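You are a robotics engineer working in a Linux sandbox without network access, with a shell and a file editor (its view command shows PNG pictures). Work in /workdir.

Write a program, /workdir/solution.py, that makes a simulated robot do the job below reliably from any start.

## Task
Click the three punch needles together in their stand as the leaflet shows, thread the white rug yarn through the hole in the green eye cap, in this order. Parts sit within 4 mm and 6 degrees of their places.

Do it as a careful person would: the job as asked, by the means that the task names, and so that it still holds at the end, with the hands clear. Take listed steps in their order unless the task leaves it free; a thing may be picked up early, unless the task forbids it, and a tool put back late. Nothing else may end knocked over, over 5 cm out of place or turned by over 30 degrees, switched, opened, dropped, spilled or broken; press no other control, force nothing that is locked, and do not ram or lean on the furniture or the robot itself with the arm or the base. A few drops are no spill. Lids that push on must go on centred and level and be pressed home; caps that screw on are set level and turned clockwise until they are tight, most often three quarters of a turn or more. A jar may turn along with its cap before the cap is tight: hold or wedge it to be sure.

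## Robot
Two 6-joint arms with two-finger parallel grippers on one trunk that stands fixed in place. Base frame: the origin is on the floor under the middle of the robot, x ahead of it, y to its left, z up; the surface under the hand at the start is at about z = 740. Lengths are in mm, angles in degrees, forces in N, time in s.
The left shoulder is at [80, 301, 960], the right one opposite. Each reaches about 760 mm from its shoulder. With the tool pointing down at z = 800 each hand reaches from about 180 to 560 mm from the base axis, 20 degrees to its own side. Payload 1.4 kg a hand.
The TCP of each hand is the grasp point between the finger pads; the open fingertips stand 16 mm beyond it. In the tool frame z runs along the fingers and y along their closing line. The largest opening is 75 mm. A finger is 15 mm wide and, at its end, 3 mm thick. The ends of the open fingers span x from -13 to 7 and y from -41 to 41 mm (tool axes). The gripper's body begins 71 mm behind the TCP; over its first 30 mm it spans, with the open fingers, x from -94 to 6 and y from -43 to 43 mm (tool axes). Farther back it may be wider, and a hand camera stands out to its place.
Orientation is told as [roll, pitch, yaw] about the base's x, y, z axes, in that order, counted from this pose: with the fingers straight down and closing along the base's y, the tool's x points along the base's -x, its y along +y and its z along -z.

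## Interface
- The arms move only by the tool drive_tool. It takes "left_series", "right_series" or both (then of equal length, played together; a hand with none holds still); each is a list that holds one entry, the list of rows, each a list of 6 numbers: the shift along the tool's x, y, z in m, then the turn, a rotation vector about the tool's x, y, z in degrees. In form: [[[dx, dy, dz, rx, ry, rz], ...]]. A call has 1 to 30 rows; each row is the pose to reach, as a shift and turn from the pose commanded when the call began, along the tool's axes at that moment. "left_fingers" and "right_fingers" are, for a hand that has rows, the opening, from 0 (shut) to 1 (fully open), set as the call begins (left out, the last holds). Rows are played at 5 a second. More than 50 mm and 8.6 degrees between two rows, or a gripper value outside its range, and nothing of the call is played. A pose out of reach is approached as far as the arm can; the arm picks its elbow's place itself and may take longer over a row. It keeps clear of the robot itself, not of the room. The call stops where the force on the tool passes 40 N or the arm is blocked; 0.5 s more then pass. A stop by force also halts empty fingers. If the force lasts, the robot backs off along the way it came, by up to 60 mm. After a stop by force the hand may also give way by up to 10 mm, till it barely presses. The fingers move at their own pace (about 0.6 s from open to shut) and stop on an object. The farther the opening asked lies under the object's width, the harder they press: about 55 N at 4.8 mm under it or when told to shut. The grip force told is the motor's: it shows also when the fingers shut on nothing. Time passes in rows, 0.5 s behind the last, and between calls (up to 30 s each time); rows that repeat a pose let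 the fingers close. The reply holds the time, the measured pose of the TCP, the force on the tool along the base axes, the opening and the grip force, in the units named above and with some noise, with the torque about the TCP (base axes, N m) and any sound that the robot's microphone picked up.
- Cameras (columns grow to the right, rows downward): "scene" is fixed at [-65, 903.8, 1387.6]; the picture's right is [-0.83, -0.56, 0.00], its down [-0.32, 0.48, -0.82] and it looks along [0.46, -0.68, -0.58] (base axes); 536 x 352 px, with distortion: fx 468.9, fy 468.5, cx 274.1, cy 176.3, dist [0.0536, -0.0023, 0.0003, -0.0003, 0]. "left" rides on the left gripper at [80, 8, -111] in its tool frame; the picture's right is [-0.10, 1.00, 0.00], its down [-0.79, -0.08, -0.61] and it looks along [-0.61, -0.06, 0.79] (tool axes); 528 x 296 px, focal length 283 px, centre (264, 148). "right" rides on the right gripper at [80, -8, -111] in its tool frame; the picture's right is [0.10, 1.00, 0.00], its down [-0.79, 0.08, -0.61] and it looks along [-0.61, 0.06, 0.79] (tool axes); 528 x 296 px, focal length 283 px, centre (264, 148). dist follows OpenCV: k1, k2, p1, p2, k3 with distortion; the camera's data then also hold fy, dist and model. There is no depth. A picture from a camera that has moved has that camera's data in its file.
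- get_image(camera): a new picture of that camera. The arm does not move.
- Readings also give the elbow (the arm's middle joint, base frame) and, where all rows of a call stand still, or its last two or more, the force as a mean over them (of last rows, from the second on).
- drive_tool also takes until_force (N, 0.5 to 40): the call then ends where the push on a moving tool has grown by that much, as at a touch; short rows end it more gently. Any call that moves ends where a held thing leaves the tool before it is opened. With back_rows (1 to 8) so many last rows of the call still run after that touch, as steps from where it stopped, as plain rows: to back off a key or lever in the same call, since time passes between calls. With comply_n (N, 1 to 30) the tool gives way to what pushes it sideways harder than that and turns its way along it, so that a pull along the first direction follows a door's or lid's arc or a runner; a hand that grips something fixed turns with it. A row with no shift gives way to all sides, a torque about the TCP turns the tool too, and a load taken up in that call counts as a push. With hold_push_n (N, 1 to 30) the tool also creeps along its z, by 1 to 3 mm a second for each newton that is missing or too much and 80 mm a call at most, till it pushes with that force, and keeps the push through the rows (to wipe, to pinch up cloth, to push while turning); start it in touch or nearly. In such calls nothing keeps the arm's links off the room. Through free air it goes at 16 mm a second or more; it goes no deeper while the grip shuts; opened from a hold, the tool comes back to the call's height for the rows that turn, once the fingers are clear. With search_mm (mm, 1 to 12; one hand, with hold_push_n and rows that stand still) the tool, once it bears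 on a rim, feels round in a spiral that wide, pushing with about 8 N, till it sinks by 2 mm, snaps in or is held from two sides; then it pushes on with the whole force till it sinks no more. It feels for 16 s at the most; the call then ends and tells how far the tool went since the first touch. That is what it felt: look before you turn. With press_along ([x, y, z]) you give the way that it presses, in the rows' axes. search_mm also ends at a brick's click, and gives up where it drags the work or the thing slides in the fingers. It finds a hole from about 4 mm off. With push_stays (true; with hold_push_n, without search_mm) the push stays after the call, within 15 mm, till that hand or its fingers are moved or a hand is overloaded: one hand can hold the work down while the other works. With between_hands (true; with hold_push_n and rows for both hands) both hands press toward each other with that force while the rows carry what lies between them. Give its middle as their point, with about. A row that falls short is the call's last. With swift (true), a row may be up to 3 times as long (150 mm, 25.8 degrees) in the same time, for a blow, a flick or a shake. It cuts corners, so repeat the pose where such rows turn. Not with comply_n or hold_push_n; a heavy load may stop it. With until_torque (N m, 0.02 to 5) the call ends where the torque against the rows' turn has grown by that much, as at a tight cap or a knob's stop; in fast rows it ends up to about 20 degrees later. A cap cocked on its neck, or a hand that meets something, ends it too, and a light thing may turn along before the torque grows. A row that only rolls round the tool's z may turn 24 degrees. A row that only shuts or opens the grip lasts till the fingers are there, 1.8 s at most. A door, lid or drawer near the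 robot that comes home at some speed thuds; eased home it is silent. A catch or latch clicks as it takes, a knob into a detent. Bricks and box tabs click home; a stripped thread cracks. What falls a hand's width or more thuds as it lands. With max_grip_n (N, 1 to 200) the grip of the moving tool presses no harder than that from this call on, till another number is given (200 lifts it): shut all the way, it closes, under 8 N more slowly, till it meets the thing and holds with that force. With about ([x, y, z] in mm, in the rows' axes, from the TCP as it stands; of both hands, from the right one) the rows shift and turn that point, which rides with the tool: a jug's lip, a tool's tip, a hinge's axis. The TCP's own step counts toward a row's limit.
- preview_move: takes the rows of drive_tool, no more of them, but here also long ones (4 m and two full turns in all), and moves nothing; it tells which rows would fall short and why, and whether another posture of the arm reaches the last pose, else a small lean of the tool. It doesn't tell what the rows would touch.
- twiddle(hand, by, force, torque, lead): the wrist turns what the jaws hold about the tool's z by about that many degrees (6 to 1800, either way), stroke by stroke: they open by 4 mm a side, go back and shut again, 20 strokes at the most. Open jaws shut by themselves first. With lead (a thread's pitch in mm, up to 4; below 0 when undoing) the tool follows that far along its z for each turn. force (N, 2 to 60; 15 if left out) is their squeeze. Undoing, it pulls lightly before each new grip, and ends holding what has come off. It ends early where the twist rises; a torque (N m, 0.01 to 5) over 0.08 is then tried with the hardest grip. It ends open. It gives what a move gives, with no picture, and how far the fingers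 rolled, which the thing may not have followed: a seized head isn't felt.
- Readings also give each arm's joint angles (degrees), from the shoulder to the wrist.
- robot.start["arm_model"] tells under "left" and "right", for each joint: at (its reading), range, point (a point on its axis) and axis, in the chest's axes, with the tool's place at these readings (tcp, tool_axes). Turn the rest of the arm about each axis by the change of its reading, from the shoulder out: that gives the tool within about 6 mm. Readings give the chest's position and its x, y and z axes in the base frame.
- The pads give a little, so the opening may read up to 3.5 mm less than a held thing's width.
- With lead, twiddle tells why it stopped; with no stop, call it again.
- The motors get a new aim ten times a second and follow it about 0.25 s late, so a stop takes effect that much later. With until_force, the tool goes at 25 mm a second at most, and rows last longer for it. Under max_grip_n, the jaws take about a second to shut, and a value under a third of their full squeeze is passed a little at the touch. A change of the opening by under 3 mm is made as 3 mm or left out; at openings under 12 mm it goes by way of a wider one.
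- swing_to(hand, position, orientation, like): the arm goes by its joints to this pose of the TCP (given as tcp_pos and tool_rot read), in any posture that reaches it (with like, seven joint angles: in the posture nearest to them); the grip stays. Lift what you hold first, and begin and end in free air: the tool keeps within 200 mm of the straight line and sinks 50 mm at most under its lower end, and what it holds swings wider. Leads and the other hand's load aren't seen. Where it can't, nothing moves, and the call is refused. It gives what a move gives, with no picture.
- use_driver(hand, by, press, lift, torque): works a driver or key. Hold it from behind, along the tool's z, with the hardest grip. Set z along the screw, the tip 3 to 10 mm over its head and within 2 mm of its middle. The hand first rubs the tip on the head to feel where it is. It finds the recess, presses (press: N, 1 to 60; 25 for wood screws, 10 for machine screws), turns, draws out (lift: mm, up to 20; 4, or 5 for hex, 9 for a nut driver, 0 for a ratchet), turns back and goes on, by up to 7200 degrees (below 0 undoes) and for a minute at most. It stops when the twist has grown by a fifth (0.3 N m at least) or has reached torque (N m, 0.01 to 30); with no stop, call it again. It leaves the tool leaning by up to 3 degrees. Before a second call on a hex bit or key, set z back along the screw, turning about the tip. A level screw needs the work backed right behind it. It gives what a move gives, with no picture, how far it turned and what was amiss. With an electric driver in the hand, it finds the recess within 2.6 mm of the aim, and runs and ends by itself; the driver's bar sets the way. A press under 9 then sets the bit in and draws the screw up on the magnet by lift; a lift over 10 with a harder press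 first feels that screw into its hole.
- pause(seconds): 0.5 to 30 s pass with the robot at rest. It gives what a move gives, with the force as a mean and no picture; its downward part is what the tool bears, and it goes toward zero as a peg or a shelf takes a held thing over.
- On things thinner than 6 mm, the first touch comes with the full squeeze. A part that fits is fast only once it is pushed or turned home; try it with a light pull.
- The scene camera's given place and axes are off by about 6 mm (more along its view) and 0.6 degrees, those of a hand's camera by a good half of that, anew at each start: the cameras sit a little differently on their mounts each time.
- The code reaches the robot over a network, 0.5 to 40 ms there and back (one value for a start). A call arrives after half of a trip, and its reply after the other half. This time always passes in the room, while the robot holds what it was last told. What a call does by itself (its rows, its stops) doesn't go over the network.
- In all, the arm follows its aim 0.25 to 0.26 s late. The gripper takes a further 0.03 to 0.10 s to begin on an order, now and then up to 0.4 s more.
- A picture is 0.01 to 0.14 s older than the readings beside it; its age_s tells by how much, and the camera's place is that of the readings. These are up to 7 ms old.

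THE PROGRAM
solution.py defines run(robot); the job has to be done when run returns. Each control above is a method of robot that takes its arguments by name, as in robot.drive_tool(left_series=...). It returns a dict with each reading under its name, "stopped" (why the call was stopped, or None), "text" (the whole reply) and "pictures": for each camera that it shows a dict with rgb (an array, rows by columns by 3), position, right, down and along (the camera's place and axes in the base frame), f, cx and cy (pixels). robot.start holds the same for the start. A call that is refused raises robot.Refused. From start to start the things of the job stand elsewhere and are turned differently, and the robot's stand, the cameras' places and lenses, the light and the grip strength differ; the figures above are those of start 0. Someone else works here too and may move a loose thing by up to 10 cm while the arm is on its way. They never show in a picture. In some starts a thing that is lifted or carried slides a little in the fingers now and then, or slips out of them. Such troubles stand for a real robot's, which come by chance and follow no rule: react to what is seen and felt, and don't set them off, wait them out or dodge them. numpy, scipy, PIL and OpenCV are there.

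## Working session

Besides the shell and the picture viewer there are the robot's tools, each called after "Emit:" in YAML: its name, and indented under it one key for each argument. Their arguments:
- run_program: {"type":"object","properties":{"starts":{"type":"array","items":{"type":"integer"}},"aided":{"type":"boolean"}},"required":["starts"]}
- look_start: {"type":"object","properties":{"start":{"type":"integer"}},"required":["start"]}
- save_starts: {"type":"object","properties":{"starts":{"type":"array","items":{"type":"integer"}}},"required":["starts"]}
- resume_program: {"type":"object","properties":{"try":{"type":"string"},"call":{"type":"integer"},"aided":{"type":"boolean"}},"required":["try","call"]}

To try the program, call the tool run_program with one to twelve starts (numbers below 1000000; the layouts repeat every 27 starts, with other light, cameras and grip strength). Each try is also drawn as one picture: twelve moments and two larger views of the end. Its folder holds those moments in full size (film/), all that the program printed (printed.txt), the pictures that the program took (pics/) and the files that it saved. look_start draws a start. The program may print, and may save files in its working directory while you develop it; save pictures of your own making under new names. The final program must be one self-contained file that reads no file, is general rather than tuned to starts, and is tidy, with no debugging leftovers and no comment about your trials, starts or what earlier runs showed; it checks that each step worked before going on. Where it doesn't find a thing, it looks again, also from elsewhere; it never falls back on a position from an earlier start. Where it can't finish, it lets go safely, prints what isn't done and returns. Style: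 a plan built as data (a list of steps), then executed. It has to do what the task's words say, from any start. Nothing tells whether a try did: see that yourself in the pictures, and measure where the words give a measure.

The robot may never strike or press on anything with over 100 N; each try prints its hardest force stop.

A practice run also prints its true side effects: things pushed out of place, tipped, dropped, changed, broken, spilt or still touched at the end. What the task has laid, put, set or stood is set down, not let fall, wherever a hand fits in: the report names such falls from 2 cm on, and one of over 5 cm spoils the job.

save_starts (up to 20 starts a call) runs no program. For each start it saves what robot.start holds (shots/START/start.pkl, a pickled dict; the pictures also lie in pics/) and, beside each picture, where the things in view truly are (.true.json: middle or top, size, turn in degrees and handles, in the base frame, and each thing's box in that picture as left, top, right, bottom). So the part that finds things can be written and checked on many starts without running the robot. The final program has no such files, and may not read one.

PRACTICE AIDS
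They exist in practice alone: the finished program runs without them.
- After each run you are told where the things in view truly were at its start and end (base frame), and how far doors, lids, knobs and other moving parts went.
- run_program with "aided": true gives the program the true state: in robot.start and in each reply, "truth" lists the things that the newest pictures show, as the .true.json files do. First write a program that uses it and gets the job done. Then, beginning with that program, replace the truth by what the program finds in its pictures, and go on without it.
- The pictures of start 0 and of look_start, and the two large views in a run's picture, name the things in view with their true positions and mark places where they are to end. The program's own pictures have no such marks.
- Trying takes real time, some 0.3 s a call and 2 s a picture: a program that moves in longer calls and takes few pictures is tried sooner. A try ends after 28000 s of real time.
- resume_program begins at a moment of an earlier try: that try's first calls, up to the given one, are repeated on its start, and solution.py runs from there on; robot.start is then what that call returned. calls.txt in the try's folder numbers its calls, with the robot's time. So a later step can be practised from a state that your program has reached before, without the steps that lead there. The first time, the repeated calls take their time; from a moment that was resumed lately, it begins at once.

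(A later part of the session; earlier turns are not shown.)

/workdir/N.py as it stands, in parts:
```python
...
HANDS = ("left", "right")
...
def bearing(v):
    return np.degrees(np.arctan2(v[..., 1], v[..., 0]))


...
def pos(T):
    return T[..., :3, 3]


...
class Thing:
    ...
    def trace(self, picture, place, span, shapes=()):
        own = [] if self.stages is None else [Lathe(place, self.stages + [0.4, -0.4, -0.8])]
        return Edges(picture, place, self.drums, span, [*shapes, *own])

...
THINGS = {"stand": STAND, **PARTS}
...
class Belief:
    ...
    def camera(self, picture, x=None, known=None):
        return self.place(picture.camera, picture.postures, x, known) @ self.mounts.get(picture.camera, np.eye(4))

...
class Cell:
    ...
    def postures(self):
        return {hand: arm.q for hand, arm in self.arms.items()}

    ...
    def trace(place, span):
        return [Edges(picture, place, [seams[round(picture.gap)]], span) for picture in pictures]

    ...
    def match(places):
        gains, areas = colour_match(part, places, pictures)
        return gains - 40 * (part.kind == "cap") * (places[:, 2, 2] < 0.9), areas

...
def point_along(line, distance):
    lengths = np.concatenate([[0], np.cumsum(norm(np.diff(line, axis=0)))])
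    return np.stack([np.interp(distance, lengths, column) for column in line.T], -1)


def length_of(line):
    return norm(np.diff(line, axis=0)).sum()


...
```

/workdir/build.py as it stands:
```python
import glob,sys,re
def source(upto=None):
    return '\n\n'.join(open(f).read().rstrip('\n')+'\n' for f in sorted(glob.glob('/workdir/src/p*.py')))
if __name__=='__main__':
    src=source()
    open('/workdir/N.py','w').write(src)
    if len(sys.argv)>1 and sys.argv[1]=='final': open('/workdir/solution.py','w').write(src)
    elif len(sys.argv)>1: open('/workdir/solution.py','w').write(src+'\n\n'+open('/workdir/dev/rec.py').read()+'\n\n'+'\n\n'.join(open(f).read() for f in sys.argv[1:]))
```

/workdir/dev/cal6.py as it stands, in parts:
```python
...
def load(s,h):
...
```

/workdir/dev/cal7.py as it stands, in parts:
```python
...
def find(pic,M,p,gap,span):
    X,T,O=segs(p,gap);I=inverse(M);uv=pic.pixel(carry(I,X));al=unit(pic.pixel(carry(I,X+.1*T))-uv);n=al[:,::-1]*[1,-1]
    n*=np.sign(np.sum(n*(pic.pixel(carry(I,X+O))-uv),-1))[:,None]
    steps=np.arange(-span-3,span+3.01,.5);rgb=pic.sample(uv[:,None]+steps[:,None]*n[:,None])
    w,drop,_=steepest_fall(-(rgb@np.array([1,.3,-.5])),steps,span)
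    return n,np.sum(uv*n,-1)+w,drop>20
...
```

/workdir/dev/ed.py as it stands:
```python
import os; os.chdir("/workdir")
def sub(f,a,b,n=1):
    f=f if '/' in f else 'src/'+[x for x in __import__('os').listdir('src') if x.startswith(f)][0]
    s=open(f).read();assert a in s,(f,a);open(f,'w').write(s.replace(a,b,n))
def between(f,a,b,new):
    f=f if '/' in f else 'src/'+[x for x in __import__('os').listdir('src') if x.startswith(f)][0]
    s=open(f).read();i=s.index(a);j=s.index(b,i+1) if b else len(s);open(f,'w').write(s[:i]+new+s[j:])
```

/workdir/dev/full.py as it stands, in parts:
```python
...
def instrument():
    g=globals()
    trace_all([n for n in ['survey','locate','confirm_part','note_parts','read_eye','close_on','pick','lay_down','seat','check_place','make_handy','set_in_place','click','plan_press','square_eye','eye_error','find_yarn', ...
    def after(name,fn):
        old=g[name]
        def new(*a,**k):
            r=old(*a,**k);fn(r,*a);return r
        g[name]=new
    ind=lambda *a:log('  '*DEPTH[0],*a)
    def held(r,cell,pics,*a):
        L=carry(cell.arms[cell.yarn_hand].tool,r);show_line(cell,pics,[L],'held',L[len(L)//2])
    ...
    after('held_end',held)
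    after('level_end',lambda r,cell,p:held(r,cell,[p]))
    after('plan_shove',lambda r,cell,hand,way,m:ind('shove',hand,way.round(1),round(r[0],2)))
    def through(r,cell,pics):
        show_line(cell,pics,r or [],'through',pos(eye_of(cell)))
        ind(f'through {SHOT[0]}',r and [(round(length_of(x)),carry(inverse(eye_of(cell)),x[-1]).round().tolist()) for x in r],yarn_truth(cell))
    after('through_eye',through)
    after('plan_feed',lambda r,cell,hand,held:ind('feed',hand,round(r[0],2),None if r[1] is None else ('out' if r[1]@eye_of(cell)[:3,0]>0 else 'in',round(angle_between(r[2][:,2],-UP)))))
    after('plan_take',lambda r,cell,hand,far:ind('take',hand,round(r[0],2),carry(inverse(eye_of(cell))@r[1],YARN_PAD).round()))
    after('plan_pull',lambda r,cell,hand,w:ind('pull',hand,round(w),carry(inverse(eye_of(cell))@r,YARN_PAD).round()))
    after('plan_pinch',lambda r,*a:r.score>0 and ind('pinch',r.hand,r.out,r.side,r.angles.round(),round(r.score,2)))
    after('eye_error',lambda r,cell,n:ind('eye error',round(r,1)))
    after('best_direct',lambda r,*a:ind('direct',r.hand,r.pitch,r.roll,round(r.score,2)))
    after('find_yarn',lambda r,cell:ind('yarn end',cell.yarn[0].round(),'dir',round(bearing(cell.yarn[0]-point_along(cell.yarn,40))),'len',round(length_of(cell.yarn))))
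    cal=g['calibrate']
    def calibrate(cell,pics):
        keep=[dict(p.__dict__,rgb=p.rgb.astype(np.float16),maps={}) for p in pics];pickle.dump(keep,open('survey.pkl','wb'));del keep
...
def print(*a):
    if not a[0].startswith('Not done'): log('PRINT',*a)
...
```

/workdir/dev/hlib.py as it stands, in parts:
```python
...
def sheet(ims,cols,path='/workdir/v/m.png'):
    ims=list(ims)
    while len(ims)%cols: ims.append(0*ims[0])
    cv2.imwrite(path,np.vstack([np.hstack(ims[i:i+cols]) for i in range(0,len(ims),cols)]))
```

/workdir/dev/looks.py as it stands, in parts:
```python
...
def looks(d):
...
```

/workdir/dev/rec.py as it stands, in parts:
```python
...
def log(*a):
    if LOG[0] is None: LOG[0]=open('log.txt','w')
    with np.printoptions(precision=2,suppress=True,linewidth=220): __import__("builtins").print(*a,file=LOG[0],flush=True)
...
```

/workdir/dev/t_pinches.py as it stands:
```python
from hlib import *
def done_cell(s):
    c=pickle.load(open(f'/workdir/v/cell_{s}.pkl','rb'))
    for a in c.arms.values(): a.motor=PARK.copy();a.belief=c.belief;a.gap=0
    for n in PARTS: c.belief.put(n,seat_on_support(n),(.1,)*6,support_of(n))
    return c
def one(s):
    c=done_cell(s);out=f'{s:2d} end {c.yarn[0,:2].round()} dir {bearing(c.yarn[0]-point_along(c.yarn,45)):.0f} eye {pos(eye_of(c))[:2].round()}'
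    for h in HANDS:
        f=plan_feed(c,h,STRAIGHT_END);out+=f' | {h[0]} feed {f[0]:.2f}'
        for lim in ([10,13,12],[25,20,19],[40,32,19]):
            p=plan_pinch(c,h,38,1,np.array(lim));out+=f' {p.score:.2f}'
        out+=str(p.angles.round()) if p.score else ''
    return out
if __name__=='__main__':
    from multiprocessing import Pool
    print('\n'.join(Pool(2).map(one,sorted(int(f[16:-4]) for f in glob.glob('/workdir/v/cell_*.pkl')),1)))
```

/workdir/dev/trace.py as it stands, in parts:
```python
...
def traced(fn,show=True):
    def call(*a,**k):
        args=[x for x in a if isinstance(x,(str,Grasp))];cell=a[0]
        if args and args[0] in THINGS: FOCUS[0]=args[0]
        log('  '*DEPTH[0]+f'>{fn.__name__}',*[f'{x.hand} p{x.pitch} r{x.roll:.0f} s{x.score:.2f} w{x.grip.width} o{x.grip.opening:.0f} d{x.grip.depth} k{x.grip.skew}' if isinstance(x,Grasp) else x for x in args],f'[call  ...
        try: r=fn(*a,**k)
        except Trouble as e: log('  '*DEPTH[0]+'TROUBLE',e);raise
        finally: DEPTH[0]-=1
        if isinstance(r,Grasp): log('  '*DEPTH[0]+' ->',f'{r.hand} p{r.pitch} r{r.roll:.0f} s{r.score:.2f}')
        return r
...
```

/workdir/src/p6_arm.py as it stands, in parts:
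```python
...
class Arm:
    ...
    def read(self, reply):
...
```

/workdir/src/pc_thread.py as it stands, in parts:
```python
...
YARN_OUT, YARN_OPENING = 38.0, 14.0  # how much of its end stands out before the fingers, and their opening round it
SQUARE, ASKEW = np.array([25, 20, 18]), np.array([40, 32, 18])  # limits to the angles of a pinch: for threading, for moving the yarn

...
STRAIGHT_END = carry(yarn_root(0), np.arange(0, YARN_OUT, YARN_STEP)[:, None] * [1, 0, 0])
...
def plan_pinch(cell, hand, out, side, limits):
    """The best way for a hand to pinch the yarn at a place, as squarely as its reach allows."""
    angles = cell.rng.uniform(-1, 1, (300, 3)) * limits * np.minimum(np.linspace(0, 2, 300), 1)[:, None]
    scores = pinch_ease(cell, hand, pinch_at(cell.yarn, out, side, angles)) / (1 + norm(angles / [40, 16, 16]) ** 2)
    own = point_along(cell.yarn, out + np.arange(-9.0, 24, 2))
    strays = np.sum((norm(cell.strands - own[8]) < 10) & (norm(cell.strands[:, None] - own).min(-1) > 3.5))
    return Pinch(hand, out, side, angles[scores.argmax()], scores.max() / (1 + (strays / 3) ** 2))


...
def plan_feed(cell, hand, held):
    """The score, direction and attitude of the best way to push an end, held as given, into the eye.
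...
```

```bash
cd /workdir; sed -i "s/'find_yarn','pinch_yarn'/'find_yarn','hand_over','take_end','pinch_yarn'/; s/lambda r,cell,hand,far:ind('take'/lambda r,cell,hand,far,n=4000:n>2000 and ind('take'/" dev/full.py; python3 - <<'E'
import sys
sys.path.insert(0,'/workdir/dev')
from ed import *
sub('dev/trace.py',"isinstance(x,(str,Grasp))]","isinstance(x,(str,Grasp,Pinch))]")
sub('dev/trace.py',"if args and args[0] in THINGS","if args and isinstance(args[0],str) and args[0] in THINGS")
sub('dev/trace.py',"if isinstance(x,Grasp) else x for","if isinstance(x,Grasp) else f'{x.hand} out{x.out:.0f} side{x.side} {x.angles.round()} s{x.score:.2f}' if isinstance(x,Pinch) else x for")
E
cat > dev/t_bank.py <<'E'
from hlib import *
import re
for d in sorted(glob.glob('/workdir/runs/03[5-8]_start*')):
    d=d.split('/')[-1]
    if not os.path.exists(f'/workdir/runs/{d}/looks.pkl'): continue
    L=open(f'/workdir/runs/{d}/log.txt').read().split('\n');want={}
    for i,l in enumerate(L):
        if '>pinch_yarn' in l:
            blk=[]
            for x in L[i+1:i+14]:
                if x.lstrip().startswith('>') : break
                blk.append(x)
            held=[re.match(r' *held (\d+) (\d+)mm',x) for x in blk];held=[m for m in held if m]
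            f=[x for x in blk if re.match(r' *fingers . 0 ',x)]
            lk=[int(re.match(r' *look (\d+)',x)[1]) for x in blk if re.match(r' *look (\d+)',x)]
            if len(lk)>1: want[lk[1]]=([int(m[2]) for m in held],f[-1].split(' f ')[-1] if f else '')
    if not want: continue
    for k,n,c,p,T in looks(d):
        if k in want:
            t=c.arms[p.camera].tool
            print(d,k,p.camera[0],pos(t)[:2].round(),'rise',round(math.degrees(math.asin(t[2,0]))),'bank',round(math.degrees(math.asin(t[2,1]))),want[k],'q3',round(p.postures[p.camera][2]))
E
export OMP_NUM_THREADS=1 OPENBLAS_NUM_THREADS=1; python3 build.py; cd dev; timeout 550 python3 t_bank.py
```

```text
035_start15 233 r [633. -89.] rise 19 bank -10 ([], '[-0.7 -0.1  3.7]') q3 36
035_start15 245 r [ 599. -210.] rise -29 bank -2 ([], '[0.6 0.1 4.5]') q3 66
035_start15 251 r [ 595. -208.] rise -27 bank -3 ([], '[1.4 0.4 4.9]') q3 64
035_start15 271 r [ 614. -318.] rise -29 bank 2 ([], '[ 0.9 -0.4  4.9]') q3 62
035_start15 301 r [ 612. -318.] rise -34 bank 0 ([], '[1.4 0.1 3.1]') q3 75
035_start15 310 r [ 440. -221.] rise 0 bank 0 ([], '[-1.6 -0.   4. ]') q3 87
035_start16 193 r [ 481. -303.] rise 0 bank 0 ([], '[0.1 1.3 5.5]') q3 86
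035_start16 209 r [ 464. -328.] rise 11 bank -1 ([], '[-2.  -0.   4.7]') q3 103
035_start16 220 r [ 466. -347.] rise 14 bank 1 ([], '[-3.2 -0.1  6.2]') q3 104
035_start16 233 r [ 450. -351.] rise 0 bank 0 ([], '[-3.2  0.3  5.5]') q3 83
035_start16 257 r [ 577. -117.] rise 3 bank 8 ([], '[3.2 0.5 2.5]') q3 51
035_start16 289 r [543. -83.] rise -27 bank 0 ([], '[-6.6 -2.7  8.6]') q3 67
035_start16 298 l [431. -80.] rise -33 bank 0 ([], '[ 1.  -0.5  6.1]') q3 81
035_start16 307 l [419. -92.] rise 9 bank 4 ([], '[-0.1 -0.5  5.9]') q3 61
035_start16 319 l [417.  16.] rise 12 bank -1 ([], '[-1.1  1.6  4.6]') q3 76
035_start16 338 l [455. -76.] rise 21 bank -2 ([], '[ 1.6 -5.4  4.1]') q3 55
035_start16 348 l [395.  39.] rise 11 bank 0 ([], '[-1.4  1.7  4.9]') q3 95
035_start16 361 l [410.  30.] rise 12 bank -2 ([], '[-3.6  2.9  4. ]') q3 86
035_start16 372 l [353. 113.] rise 0 bank -1 ([], '[-2.1  1.2  6.9]') q3 115
035_start16 377 r [365. 136.] rise -6 bank -8 ([], '[0.4 1.4 6.1]') q3 46
035_start16 387 r [396.  28.] rise 2 bank -2 ([], '[-1.  -1.   5.3]') q3 74
035_start16 409 r [396.  30.] rise -5 bank -1 ([], '[1.2 1.3 5.9]') q3 65
035_start17 187 r [ 479. -262.] rise 0 bank -1 ([], '[-3.4 -0.4  4.3]') q3 85
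035_start17 196 r [390. -77.] rise 0 bank 0 ([], '[2.2 0.4 4.6]') q3 86
035_start17 205 r [ 394. -118.] rise 0 bank 0 ([], '[-1.  -1.2  5.5]') q3 101
035_start17 214 l [390. -21.] rise -10 bank 0 ([], '[ 3.2 -2.8  4.4]') q3 69
035_start20 269 r [ 485. -106.] rise -6 bank 0 ([], '[0.4 0.3 6.1]') q3 64
035_start20 278 l [367. -63.] rise 10 bank 1 ([], '[ 1.8 -0.2  3.8]') q3 80
035_start20 312 l [373. -61.] rise 8 bank -2 ([], '[-2.   2.1  4.7]') q3 80
035_start20 319 l [370.  -7.] rise 0 bank 0 ([], '[-1.8  2.   5.3]') q3 79
035_start20 324 l [413.  33.] rise 4 bank 0 ([], '[-2.6  2.4  4.5]') q3 87
035_start20 340 l [385.  38.] rise 0 bank 0 ([], '[-2.2  2.   6.2]') q3 88
035_start20 349 l [384.  62.] rise 0 bank 0 ([], '[ 1.2 -1.6  5.5]') q3 85
035_start20 353 l [372.  76.] rise 0 bank 0 ([], '[ 2.4 -2.2  6.2]') q3 88
035_start20 362 l [338.  93.] rise 1 bank 0 ([], '[-1.1  0.7  4.8]') q3 107
035_start20 371 l [341. 124.] rise 0 bank 0 ([], '[-0.5  0.9  5.6]') q3 118
035_start20 380 l [357. 156.] rise 0 bank 0 ([], '[-1.6  0.5  5.4]') q3 121
035_start21 196 r [ 551. -334.] rise 2 bank 2 ([], '[-1.4  0.2  3.1]') q3 63
035_start21 231 r [ 558. -173.] rise 12 bank 5 ([], '[1.5 0.2 3.1]') q3 62
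035_start21 241 r [ 527. -167.] rise -13 bank 0 ([], '[2.8 0.6 3.7]') q3 62
035_start23 293 r [ 524. -153.] rise -9 bank -3 ([], '[2.7 1.2 5.9]') q3 67
035_start26 184 r [542. -29.] rise -29 bank -6 ([], '[1.  0.5 3.7]') q3 64
035_start26 194 r [541. -29.] rise -32 bank 0 ([], '[-2.2 -1.6  3.2]') q3 63
035_start26 204 r [536. -72.] rise -26 bank 3 ([], '[0.6 0.5 7.5]') q3 67
035_start26 210 l [390. -16.] rise -7 bank 0 ([], '[ 0.8 -1.1  4.8]') q3 63
035_start26 220 l [434. -46.] rise -18 bank -3 ([], '[ 3. -1.  5.]') q3 61
035_start26 230 l [513. 170.] rise 1 bank -1 ([], '[ 3.9 -0.3  5.1]') q3 65
035_start26 239 l [514. 203.] rise -8 bank 0 ([], '[-0.2  0.6  4.9]') q3 60
035_start26 252 l [519. 233.] rise -7 bank -1 ([], '[ 1.3 -0.8  5.1]') q3 65
035_start26 263 l [503. 299.] rise -4 bank 0 ([], '[1.8 0.6 5.7]') q3 80
035_start26 275 l [563. 173.] rise 12 bank -4 ([], '[1.2 1.2 6.5]') q3 65
035_start26 293 l [544. 177.] rise 5 bank -3 ([], '[2.7 0.6 5.5]') q3 65
035_start26 309 l [554. 236.] rise 11 bank 4 ([], '[1.9 0.9 4.5]') q3 66
035_start26 332 l [533. 195.] rise -12 bank -1 ([], '[1.8 0.4 7.4]') q3 61
035_start26 367 l [525. 225.] rise -10 bank -1 ([], '[ 1.7 -0.8  4.8]') q3 64
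035_start26 379 l [572. 209.] rise -13 bank -6 ([], '[1.1 0.1 4.8]') q3 51
035_start8 216 r [ 509. -166.] rise -6 bank -1 ([], '[3.  1.2 5.9]') q3 64
035_start8 282 l [568.  59.] rise -34 bank 3 ([], '[ 1.3 -0.2  3.8]') q3 71
035_start8 291 l [565. -20.] rise -35 bank 8 ([], '[ 0.5 -0.2  2.6]') q3 62
035_start8 296 l [577.  18.] rise -36 bank -5 ([], '[ 2.9 -1.7  4.6]') q3 65
035_start8 306 l [443. 208.] rise 7 bank 0 ([], '[ 3.2 -0.8  4.4]') q3 80
035_start8 311 l [431. 203.] rise -13 bank -5 ([], '[-1.4  0.9  4.9]') q3 105
035_start8 321 l [444. 166.] rise -1 bank 0 ([], '[-2.2  0.1  3.9]') q3 86
035_start8 337 l [593. 121.] rise -32 bank -3 ([], '[ 1.3 -0.2  5.9]') q3 70
035_start8 347 l [557. 167.] rise 4 bank -6 ([], '[ 3.7 -0.1  4.8]') q3 65
035_start8 385 l [442. 224.] rise 13 bank 0 ([], '[0.8 0.6 3.8]') q3 73
035_start8 405 l [443. 246.] rise -9 bank -2 ([], '[-3.1  0.8  4.3]') q3 98
035_start8 443 l [452. 253.] rise 0 bank 0 ([], '[-4.4  0.3  5. ]') q3 90
035_start8 448 l [518. 199.] rise -1 bank 1 ([], '[ 1.9 -1.4  6.4]') q3 65
035_start8 466 l [484. 264.] rise 0 bank 0 ([], '[ 0.7 -0.1  4.2]') q3 73
037_start26 3 r [543. -15.] rise 8 bank 9 ([54], '[2.9 1.1 3.4]') q3 52
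037_start26 14 l [407. -14.] rise 0 bank 0 ([20], '[ 1.  -1.1  5.2]') q3 74
037_start26 25 l [395.   5.] rise 0 bank 0 ([36], '[1.3 0.  5.4]') q3 83
037_start26 118 l [552. 223.] rise -5 bank 5 ([38], '[ 2.9 -1.8  5.5]') q3 51
037_start26 191 l [532. 178.] rise -2 bank 6 ([38], '[-3.   0.6  5.1]') q3 50
037_start26 261 l [529. 194.] rise 0 bank 1 ([32], '[ 0.6 -0.5  5.5]') q3 49
037_start26 320 l [550. 186.] rise 0 bank 0 ([36], '[ 3.8 -1.2  6. ]') q3 51
038_start28 204 r [ 576. -156.] rise 1 bank -10 ([38, 38], '[-0.2 -0.1  4.4]') q3 53
038_start29 222 r [ 566. -249.] rise -3 bank -2 ([38, 36], '[ 0.5 -0.   2.6]') q3 49
038_start35 239 r [ 517. -160.] rise -2 bank -2 ([38, 38], '[2.7 2.5 5.3]') q3 50
038_start35 251 l [386. -28.] rise 0 bank 0 ([36, 36], '[ 2.9 -1.9  6.1]') q3 58
038_start37 209 r [ 542. -310.] rise -8 bank -7 ([68, 68], '[4.6 1.  6. ]') q3 63
038_start37 237 r [ 534. -330.] rise 0 bank 0 ([68, 68], '[-2.3  1.   6.1]') q3 75
038_start37 249 r [ 408. -302.] rise 0 bank 0 ([36, 36], '[-1.4  0.5  4.5]') q3 101
038_start40 250 r [ 471. -186.] rise 0 bank 0 ([36, 36], '[1.2 0.4 5.9]') q3 76
038_start43 268 r [ 485. -297.] rise 0 bank 0 ([38, 54], '[2.  1.1 6.6]') q3 83
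038_start45 202 r [ 537. -138.] rise -6 bank 3 ([38, 38], '[ 4.2 -0.4  6.1]') q3 50
038_start46 195 r [ 429. -155.] rise 0 bank 0 ([38, 38], '[-1.  -0.8  5.4]') q3 87
038_start46 252 l [519.  11.] rise 3 bank -7 ([50, 50], '[ 3.4 -1.   4.8]') q3 49
038_start46 264 l [488.  43.] rise 0 bank 0 ([68, 68], '[-0.8  0.5  5.8]') q3 47
038_start46 272 l [609. 179.] rise 8 bank -11 ([16, 44], '[ 4.8 -0.3  4.7]') q3 46
038_start46 350 r [ 595. -155.] rise 2 bank 16 ([36, 0], '[2.4 0.2 3.5]') q3 59
038_start46 356 r [ 601. -158.] rise -2 bank 16 ([0, 40], '[3.5 0.2 4.6]') q3 45
038_start46 362 r [ 605. -164.] rise 22 bank 16 ([0, 42], '[ 3.7 -1.7  4.4]') q3 47
038_start46 368 r [ 636. -223.] rise -1 bank -17 ([58, 62], '[1.2 0.5 3.2]') q3 46
038_start47 191 l [486. -98.] rise 4 bank -14 ([0, 0], '[ 1.3 -0.9  3.4]') q3 44
038_start47 197 r [ 491. -100.] rise -1 bank 0 ([36, 36], '[0.2 1.1 5.1]') q3 48
038_start47 209 l [363. -39.] rise 0 bank 0 ([38, 38], '[ 3.4 -2.4  5.1]') q3 67
038_start51 224 r [ 428. -246.] rise 0 bank 0 ([38, 38], '[-1.  -0.5  3.7]') q3 97
038_start51 285 l [423.  -9.] rise -4 bank 6 ([18, 20], '[-3.8  2.9 14. ]') q3 63
038_start51 308 l [327. -52.] rise 0 bank 0 ([38, 38], '[-3.2  4.   5.2]') q3 80
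038_start52 234 l [547.  -6.] rise 7 bank -14 ([50, 0], '[1.2 0.  2.8]') q3 48
038_start52 240 l [549.  -7.] rise -14 bank -16 ([64, 0], '[ 2.5 -1.7  3.5]') q3 45
038_start52 246 r [548.  -8.] rise -15 bank -15 ([0, 0], '[2.6 1.8 3.5]') q3 47
038_start52 252 r [550. -12.] rise -18 bank -13 ([62, 0], '[-3.2 -1.6  4.5]') q3 38
038_start52 258 l [554.   1.] rise -20 bank -13 ([56, 0], '[ 2.7 -1.   2.5]') q3 45
038_start52 264 l [554.  -2.] rise 10 bank 13 ([68, 0], '[ 1.8 -2.1  2.2]') q3 48
038_start52 270 r [551. -11.] rise 1 bank 15 ([68, 68], '[0.3 0.  4.4]') q3 51
038_start52 282 l [387.  42.] rise 0 bank 0 ([32, 30], '[ 2.8 -3.2  6.4]') q3 75
```

```bash
cd /workdir; python3 - <<'E'
import sys
sys.path.insert(0,'/workdir/dev')
from ed import *
sub('pc',"np.array([25, 20, 18]), np.array([40, 32, 18])","np.array([30, 24, 10]), np.array([42, 34, 11])")
sub('pc',"angles / [40, 16, 16]","angles / [40, 18, 11]")
E
cat > dev/t_pin2.py <<'E'
from t_pinches import *
def one(s):
    c=done_cell(s);c.strands=c.yarn[:0];out=f'{s:2d} end {c.yarn[0,:2].round()} dir {bearing(c.yarn[0]-point_along(c.yarn,45)):4.0f} len {length_of(c.yarn):3.0f}'
    for h in HANDS:
        f=plan_feed(c,h,STRAIGHT_END);p=plan_pinch(c,h,38,1,SQUARE)
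        out+=f' | {h[0]} feed {f[0]:.2f} pinch {p.score:.2f}'
    ps=[plan_pinch(c,*w,ASKEW) for w in itertools.product(HANDS,[38,55,75,110,160,220],(1,-1))]
    p=max(ps,key=lambda way: min(way.score, 0.6) / (way.out + 30))
    return out+f' relay {p.hand[0]} {p.out} {p.angles.round()} {p.score:.2f}'
if __name__=='__main__':
    from multiprocessing import Pool
    print('\n'.join(Pool(2).map(one,sorted(int(f[16:-4]) for f in glob.glob('/workdir/v/cell_*.pkl')),1)))
E
export OMP_NUM_THREADS=1 OPENBLAS_NUM_THREADS=1; python3 build.py; cd dev; time timeout 550 python3 t_pin2.py
```

```text
 0 end [ 413. -235.] dir -108 len 652 | l feed 0.39 pinch 0.00 | r feed 0.55 pinch 1.00 relay r 38 [-0.  0.  0.] 1.00
 1 end [ 575. -197.] dir  -92 len 708 | l feed 0.22 pinch 0.00 | r feed 0.35 pinch 0.40 relay r 38 [ 8. 15. -5.] 0.52
 2 end [ 553. -287.] dir -104 len 692 | l feed 0.36 pinch 0.00 | r feed 0.37 pinch 0.89 relay r 38 [-17.  -0.   2.] 0.83
 4 end [ 515. -250.] dir -108 len 472 | l feed 0.78 pinch 0.00 | r feed 0.44 pinch 1.00 relay r 38 [-0.  0.  0.] 1.00
 7 end [ 596. -342.] dir -121 len 460 | l feed 0.64 pinch 0.00 | r feed 0.40 pinch 0.19 relay r 38 [ 8. 15. -5.] 0.40
 8 end [ 498. -195.] dir -122 len 692 | l feed 0.44 pinch 0.00 | r feed 0.18 pinch 0.95 relay r 38 [ 3. -4.  3.] 0.89
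 9 end [ 432. -241.] dir -107 len 696 | l feed 0.94 pinch 0.00 | r feed 0.93 pinch 1.00 relay r 38 [-0.  0.  0.] 1.00
10 end [ 515. -254.] dir   80 len 248 | l feed 0.64 pinch 0.00 | r feed 0.68 pinch 0.45 relay r 55 [10. -7.  1.] 0.82
11 end [ 420. -314.] dir -108 len 684 | l feed 0.95 pinch 0.00 | r feed 0.82 pinch 1.00 relay r 38 [-0.  0.  0.] 1.00
12 end [ 420. -191.] dir -108 len 660 | l feed 0.86 pinch 0.00 | r feed 0.71 pinch 1.00 relay r 38 [-0.  0.  0.] 1.00
14 end [ 582. -230.] dir  -26 len 444 | l feed 0.19 pinch 0.00 | r feed 0.26 pinch 0.57 relay r 38 [-0. -6.  1.] 0.90
15 end [ 645. -315.] dir  -82 len 704 | l feed 0.50 pinch 0.00 | r feed 0.86 pinch 0.28 relay r 38 [-18.  19.   7.] 0.28
16 end [ 470. -336.] dir -109 len 552 | l feed 0.79 pinch 0.00 | r feed 0.97 pinch 1.00 relay r 38 [-0.  0.  0.] 1.00
17 end [ 467. -296.] dir -108 len 684 | l feed 0.52 pinch 0.00 | r feed 0.89 pinch 1.00 relay r 38 [-0.  0.  0.] 1.00
18 end [ 481. -145.] dir -170 len 200 | l feed 0.95 pinch 0.00 | r feed 0.93 pinch 0.84 relay r 38 [ 2. -7. -0.] 0.85
20 end [ 478. -140.] dir -105 len 336 | l feed 0.48 pinch 0.21 | r feed 0.13 pinch 0.98 relay r 38 [-1. -2.  1.] 0.99
21 end [ 555. -367.] dir  -72 len 692 | l feed 0.52 pinch 0.00 | r feed 0.91 pinch 0.99 relay r 38 [ 2.  2. -1.] 0.98
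23 end [ 520. -188.] dir -107 len 504 | l feed 0.64 pinch 0.00 | r feed 0.68 pinch 0.91 relay r 38 [-7. -4.  2.] 0.89
26 end [530. -58.] dir -118 len 696 | l feed 0.31 pinch 0.24 | r feed 0.00 pinch 0.32 relay r 38 [  9. -24.   4.] 0.32
real	0m19.359s
user	0m35.428s
sys	0m0.762s
```

```bash
cd /workdir; for s in 37 35 46 43 28 52 51; do echo "== $s"; grep -n "find_yarn\|yarn end\|>lay_yarn\|>pinch_yarn\|>feed_yarn\|PRINT\|^known" runs/038_start$s/log.txt | cut -c1-200 | sed 's/  */ /g; s/missing.*yarn (/yarn (/' | head -40; done
```

```text
== 37
30:known 10 yarn (array([ 667., -281., 742.]), 772)
135:PRINT Could not put the blue point in its place: the left arm cannot reach there
170:PRINT Could not put the blue point in its place: the blue point is not where it should be
616: >find_yarn [call 740]
619: yarn end [ 667. -278. 742.] dir 61 len 777
622: >pinch_yarn [call 745]
630: >lay_yarn [call 767]
634: >find_yarn [call 771]
646: yarn end [767. 65. 742.] dir 102 len 246
648:PRINT Could not take the end of the yarn: the end of the yarn cannot be taken
654: >find_yarn [call 793]
679: yarn end [ 559. -364. 742.] dir -54 len 276
683: >pinch_yarn [call 842]
691: >lay_yarn [call 867]
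695: >find_yarn [call 871]
707: yarn end [ 367. -319. 742.] dir -162 len 248
711: >pinch_yarn [call 893]
720:>feed_yarn [call 917]
== 35
29:PRINT Could not look the table over: the right arm stopped short
57:PRINT Could not look the table over: the right arm stopped short
88:known 10 yarn (array([ 497., -198., 742.]), 716)
613: >find_yarn [call 861]
616: yarn end [ 496. -197. 742.] dir -121 len 717
631: >pinch_yarn [call 865]
639: >lay_yarn [call 889]
643: >find_yarn [call 893]
655: yarn end [341. -22. 742.] dir 173 len 183
662: >pinch_yarn [call 914]
671:>feed_yarn [call 941]
698: >lay_yarn [call 983]
703:PRINT Could not push the yarn into the green eye: the yarn does not go into the eye
709: >find_yarn [call 989]
723: yarn end [ 683. -122. 742.] dir 118 len 66
725:PRINT Could not take the end of the yarn: the end of the yarn cannot be taken
731: >find_yarn [call 1017]
734: yarn end [ 680. -125. 742.] dir 120 len 75
736:PRINT Could not take the end of the yarn: the end of the yarn cannot be taken
742: >find_yarn [call 1023]
745: yarn end [ 681. -119. 742.] dir 119 len 83
747:PRINT Could not take the end of the yarn: the end of the yarn cannot be taken
753: >find_yarn [call 1029]
756: yarn end [ 692. -121. 742.] dir 114 len 129
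758:PRINT Could not take the end of the yarn: the end of the yarn cannot be taken
764: >find_yarn [call 1033]
767: yarn end [ 684. -110. 742.] dir 116 len 143
769:PRINT Could not take the end of the yarn: the end of the yarn cannot be taken
775: >find_yarn [call 1039]
778: yarn end [ 684. -113. 742.] dir 111 len 146
780:PRINT Could not take the end of the yarn: the end of the yarn cannot be taken
== 46
19:PRINT Could not look the table over: the stand is not to be found
50:known 10 yarn (array([ 418., -190., 742.]), 640)
532: >find_yarn [call 677]
535: yarn end [ 413. -194. 742.] dir -108 len 646
542: >pinch_yarn [call 681]
551:>feed_yarn [call 704]
628:PRINT Could not draw the yarn through the green eye: the yarn is not in the eye
634: >find_yarn [call 798]
663: yarn end [649. -14. 742.] dir -26 len 375
684: >pinch_yarn [call 850]
692: >lay_yarn [call 878]
696: >find_yarn [call 883]
708: yarn end [452. 96. 742.] dir 73 len 121
718: >pinch_yarn [call 904]
726: >lay_yarn [call 933]
730: >find_yarn [call 938]
737: yarn end [606. 138. 742.] dir -95 len 242
741: >pinch_yarn [call 945]
749: >lay_yarn [call 968]
753: >find_yarn [call 972]
836:PRINT Could not take the end of the yarn: the end of the yarn is not to be found
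842: >find_yarn [call 1124]
865: yarn end [ 577. -113. 742.] dir 121 len 127
869: >pinch_yarn [call 1165]
878: >find_yarn [call 1193]
881: yarn end [ 579. -112. 742.] dir 121 len 127
884: >pinch_yarn [call 1196]
893: >find_yarn [call 1230]
896: yarn end [ 578. -110. 742.] dir 123 len 132
906: >pinch_yarn [call 1233]
915: >find_yarn [call 1264]
918: yarn end [ 579. -110. 742.] dir 124 len 132
927: >pinch_yarn [call 1267]
935: >lay_yarn [call 1297]
940:PRINT Could not take the end of the yarn: the end of the yarn cannot be taken
== 43
30:known 9 yarn (array([758., 659., 742.]), 1992)
647: >find_yarn [call 875]
674: yarn end [ 469. -337. 742.] dir -108 len 523
678: >pinch_yarn [call 923]
687:>feed_yarn [call 950]
== 28
30:known 9 yarn (array([ 580., -193., 742.]), 724)
577: >find_yarn [call 756]
580: yarn end [ 579. -195. 742.] dir -91 len 730
584: >pinch_yarn [call 760]
593:>feed_yarn [call 786]
768:PRINT Could not see that the yarn stays in the green eye: the yarn has slid back
773:>feed_yarn [call 990]
800:PRINT Could not draw the yarn through the green eye: the yarn is not in the eye
806: >find_yarn [call 1012]
895:PRINT Could not take the end of the yarn: the end of the yarn is not to be found
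== 52
30:known 9 yarn (array([530., -44., 742.]), 480)
162:PRINT Could not put the red point in its place: the left arm cannot reach there
661: >find_yarn [call 864]
664: yarn end [531. -45. 742.] dir -116 len 482
671: >pinch_yarn [call 866]
680: >find_yarn [call 898]
683: yarn end [534. -49. 742.] dir -114 len 483
690: >pinch_yarn [call 901]
699: >find_yarn [call 930]
702: yarn end [531. -46. 742.] dir -121 len 481
709: >pinch_yarn [call 933]
718: >find_yarn [call 966]
721: yarn end [538. -49. 742.] dir -114 len 484
728: >pinch_yarn [call 969]
738:PRINT Could not take the end of the yarn: the end of the yarn cannot be taken
744: >find_yarn [call 1007]
747: yarn end [534. -46. 742.] dir -121 len 485
754: >pinch_yarn [call 1011]
763: >find_yarn [call 1046]
766: yarn end [531. -45. 742.] dir -123 len 489
788: >pinch_yarn [call 1049]
797: >find_yarn [call 1082]
800: yarn end [538. -50. 742.] dir -115 len 489
825: >pinch_yarn [call 1085]
833: >lay_yarn [call 1109]
837: >find_yarn [call 1114]
849: yarn end [358. 73. 742.] dir 136 len 122
856: >pinch_yarn [call 1136]
== 51
30:known 9 yarn (array([ 418., -285., 742.]), 668)
568: >find_yarn [call 814]
571: yarn end [ 416. -288. 742.] dir -108 len 669
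575: >pinch_yarn [call 817]
584:>feed_yarn [call 840]
661:PRINT Could not draw the yarn through the green eye: the yarn is not in the eye
667: >find_yarn [call 948]
696: yarn end [412. 8. 742.] dir 49 len 177
715: >pinch_yarn [call 993]
723: >lay_yarn [call 1020]
727: >find_yarn [call 1024]
756: yarn end [368. -41. 742.] dir 11 len 689
760: >pinch_yarn [call 1071]
769:>feed_yarn [call 1095]
847:PRINT Could not draw the yarn through the green eye: the stand is not where it was
```

```bash
cd /workdir; cat > dev/t_find.py <<'E'
from hlib import *
import re
def episodes(run):
    out=[]
    for d in sorted(glob.glob(f'/workdir/runs/{run}_start*')):
        d=d.split('/')[-1]
        if not os.path.exists(f'/workdir/runs/{d}/looks.pkl'): continue
        L=open(f'/workdir/runs/{d}/log.txt').read().split('\n');prev=''
        for i,l in enumerate(L):
            if '>find_yarn' in l:
                ks=[]
                for x in L[i+1:]:
                    if m:=re.match(r' *look (\d+)',x): ks.append(int(m[1]))
                    elif 'fingers' not in x: break
                out.append((d,ks,prev,x.strip()))
            if m:=re.search('>(lay_yarn|pinch_yarn|hanging_end)',l): prev=m[1]
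    return out
if __name__=='__main__':
    E=episodes('038');keep={}
    for d in sorted({e[0] for e in E}):
        want={k for e in E if e[0]==d and (len(e[1])>1) for k in e[1][:30]}
        if not want: continue
        for k,n,c,p,T in looks(d):
            if k in want:
                p.place=p.after;p.rgb=p.rgb.astype(np.uint8);keep[d,k]=(p,T.get('white rug yarn'))
    pickle.dump((E,keep),open('/workdir/v/find.pkl','wb'))
    for e in E: print(e[0],e[1][0],len(e[1]),e[2],e[3],keep.get((e[0],e[1][0]),(0,0))[1] and np.round(keep[e[0],e[1][0]][1]['corners']).astype(int).tolist())
E
export OMP_NUM_THREADS=1 OPENBLAS_NUM_THREADS=1; cd dev; time timeout 550 python3 t_find.py
```

```text
038_start28 202 1  yarn end [ 579. -195.  742.] dir -91 len 730 0
038_start28 276 61 hanging_end TROUBLE the end of the yarn is not to be found [[734, 5, 772], [529, 207, 788], [463, 188, 789], [666, -2, 741]]
038_start29 220 1  yarn end [ 558. -291.  742.] dir -103 len 704 0
038_start35 237 1  yarn end [ 496. -197.  742.] dir -121 len 717 0
038_start35 243 7 lay_yarn yarn end [341. -22. 742.] dir 173 len 183 [[714, -100, 772], [663, 15, 741], [337, -23, 741], [468, -147, 749]]
038_start35 270 8 lay_yarn yarn end [ 683. -122.  742.] dir 118 len 66 [[646, 24, 742], [383, 109, 741], [364, -70, 775], [714, -100, 772]]
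038_start35 278 1 lay_yarn yarn end [ 680. -125.  742.] dir 120 len 75 0
038_start35 279 1 lay_yarn yarn end [ 681. -119.  742.] dir 119 len 83 0
038_start35 280 1 lay_yarn yarn end [ 692. -121.  742.] dir 114 len 129 0
038_start35 281 1 lay_yarn yarn end [ 684. -110.  742.] dir 116 len 143 0
038_start35 282 1 lay_yarn yarn end [ 684. -113.  742.] dir 111 len 146 0
038_start37 207 1  yarn end [ 667. -278.  742.] dir 61 len 777 0
038_start37 213 7 lay_yarn yarn end [767.  65. 742.] dir 102 len 246 [[697, -355, 764], [420, -180, 741], [399, -203, 741], [580, -369, 741]]
038_start37 220 16 lay_yarn yarn end [ 559. -364.  742.] dir -54 len 276 [[697, -355, 764], [420, -180, 741], [399, -203, 741], [580, -369, 741]]
038_start37 241 7 lay_yarn yarn end [ 367. -319.  742.] dir -162 len 248 [[574, -284, 778], [491, -194, 741], [400, -192, 742], [369, -316, 745]]
038_start40 248 1  yarn end [ 457. -226.  742.] dir -111 len 675 0
038_start43 250 17  yarn end [ 469. -337.  742.] dir -108 len 523 [[716, -306, 780], [692, -268, 772], [490, -287, 741], [488, -363, 741]]
038_start45 200 1  yarn end [ 490. -144.  742.] dir -169 len 199 0
038_start46 193 1  yarn end [ 413. -194.  742.] dir -108 len 646 0
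038_start46 233 18 hanging_end yarn end [649. -14. 742.] dir -26 len 375 [[693, -9, 772], [466, 111, 741], [468, -22, 741], [693, -9, 772]]
038_start46 256 7 lay_yarn yarn end [452.  96. 742.] dir 73 len 121 [[551, -8, 772], [500, 96, 742], [362, -41, 741], [361, -52, 742]]
038_start46 268 3 lay_yarn yarn end [606. 138. 742.] dir -95 len 242 [[617, 192, 741], [583, 224, 741], [382, -47, 742], [386, -53, 743]]
038_start46 276 58 lay_yarn TROUBLE the end of the yarn is not to be found [[623, 154, 741], [577, 223, 741], [382, -47, 742], [386, -53, 743]]
038_start46 334 15 lay_yarn yarn end [ 577. -113.  742.] dir 121 len 127 [[685, -288, 671], [460, -67, 754], [425, -101, 758], [686, -312, 508]]
038_start46 354 1 pinch_yarn yarn end [ 579. -112.  742.] dir 121 len 127 0
038_start46 360 1 pinch_yarn yarn end [ 578. -110.  742.] dir 123 len 132 0
038_start46 366 1 pinch_yarn yarn end [ 579. -110.  742.] dir 124 len 132 0
038_start47 189 1  yarn end [ 479. -142.  742.] dir -108 len 338 0
038_start47 195 1 pinch_yarn yarn end [ 476. -142.  742.] dir -110 len 342 0
038_start47 201 7 lay_yarn yarn end [323. -46. 742.] dir -171 len 347 [[682, 19, 780], [628, 90, 741], [318, -44, 741], [472, -129, 741]]
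038_start51 222 1  yarn end [ 416. -288.  742.] dir -108 len 669 0
038_start51 266 18 hanging_end yarn end [412.   8. 742.] dir 49 len 177 [[641, -150, 769], [438, 11, 741], [391, -30, 742], [481, -168, 742]]
038_start51 289 18 lay_yarn yarn end [368. -41. 742.] dir 11 len 689 [[641, -149, 766], [427, -13, 751], [326, -63, 742], [640, -151, 772]]
038_start52 232 1  yarn end [531. -45. 742.] dir -116 len 482 0
038_start52 238 1 pinch_yarn yarn end [534. -49. 742.] dir -114 len 483 0
038_start52 244 1 pinch_yarn yarn end [531. -46. 742.] dir -121 len 481 0
038_start52 250 1 pinch_yarn yarn end [538. -49. 742.] dir -114 len 484 0
038_start52 256 1 pinch_yarn yarn end [534. -46. 742.] dir -121 len 485 0
038_start52 262 1 pinch_yarn yarn end [531. -45. 742.] dir -123 len 489 0
038_start52 268 1 pinch_yarn yarn end [538. -50. 742.] dir -115 len 489 0
038_start52 274 7 lay_yarn yarn end [358.  73. 742.] dir 136 len 122 [[745, 73, 772], [678, 186, 741], [365, 76, 752], [417, 13, 741]]
real	0m6.910s
user	0m6.210s
sys	0m0.517s
```

```bash
cd /workdir/dev; cat > /tmp/t.py <<'E'
import sys;sys.path.insert(0,'/workdir/dev')
from hlib import *
E,keep=Un(open('/workdir/v/find.pkl','rb')).load()
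ims=[]
for d,ks,prev,res in E:
    if prev=='lay_yarn' and len(ks)>1:
        p,T=keep[d,ks[0]];im=np.ascontiguousarray(p.rgb[...,::-1]);cv2.putText(im,f'{d} {ks[0]}',(3,18),0,.6,(0,0,255),2);ims.append(im)
sheet(ims,3)
E
python3 /tmp/t.py
```

```text
(no output)
```

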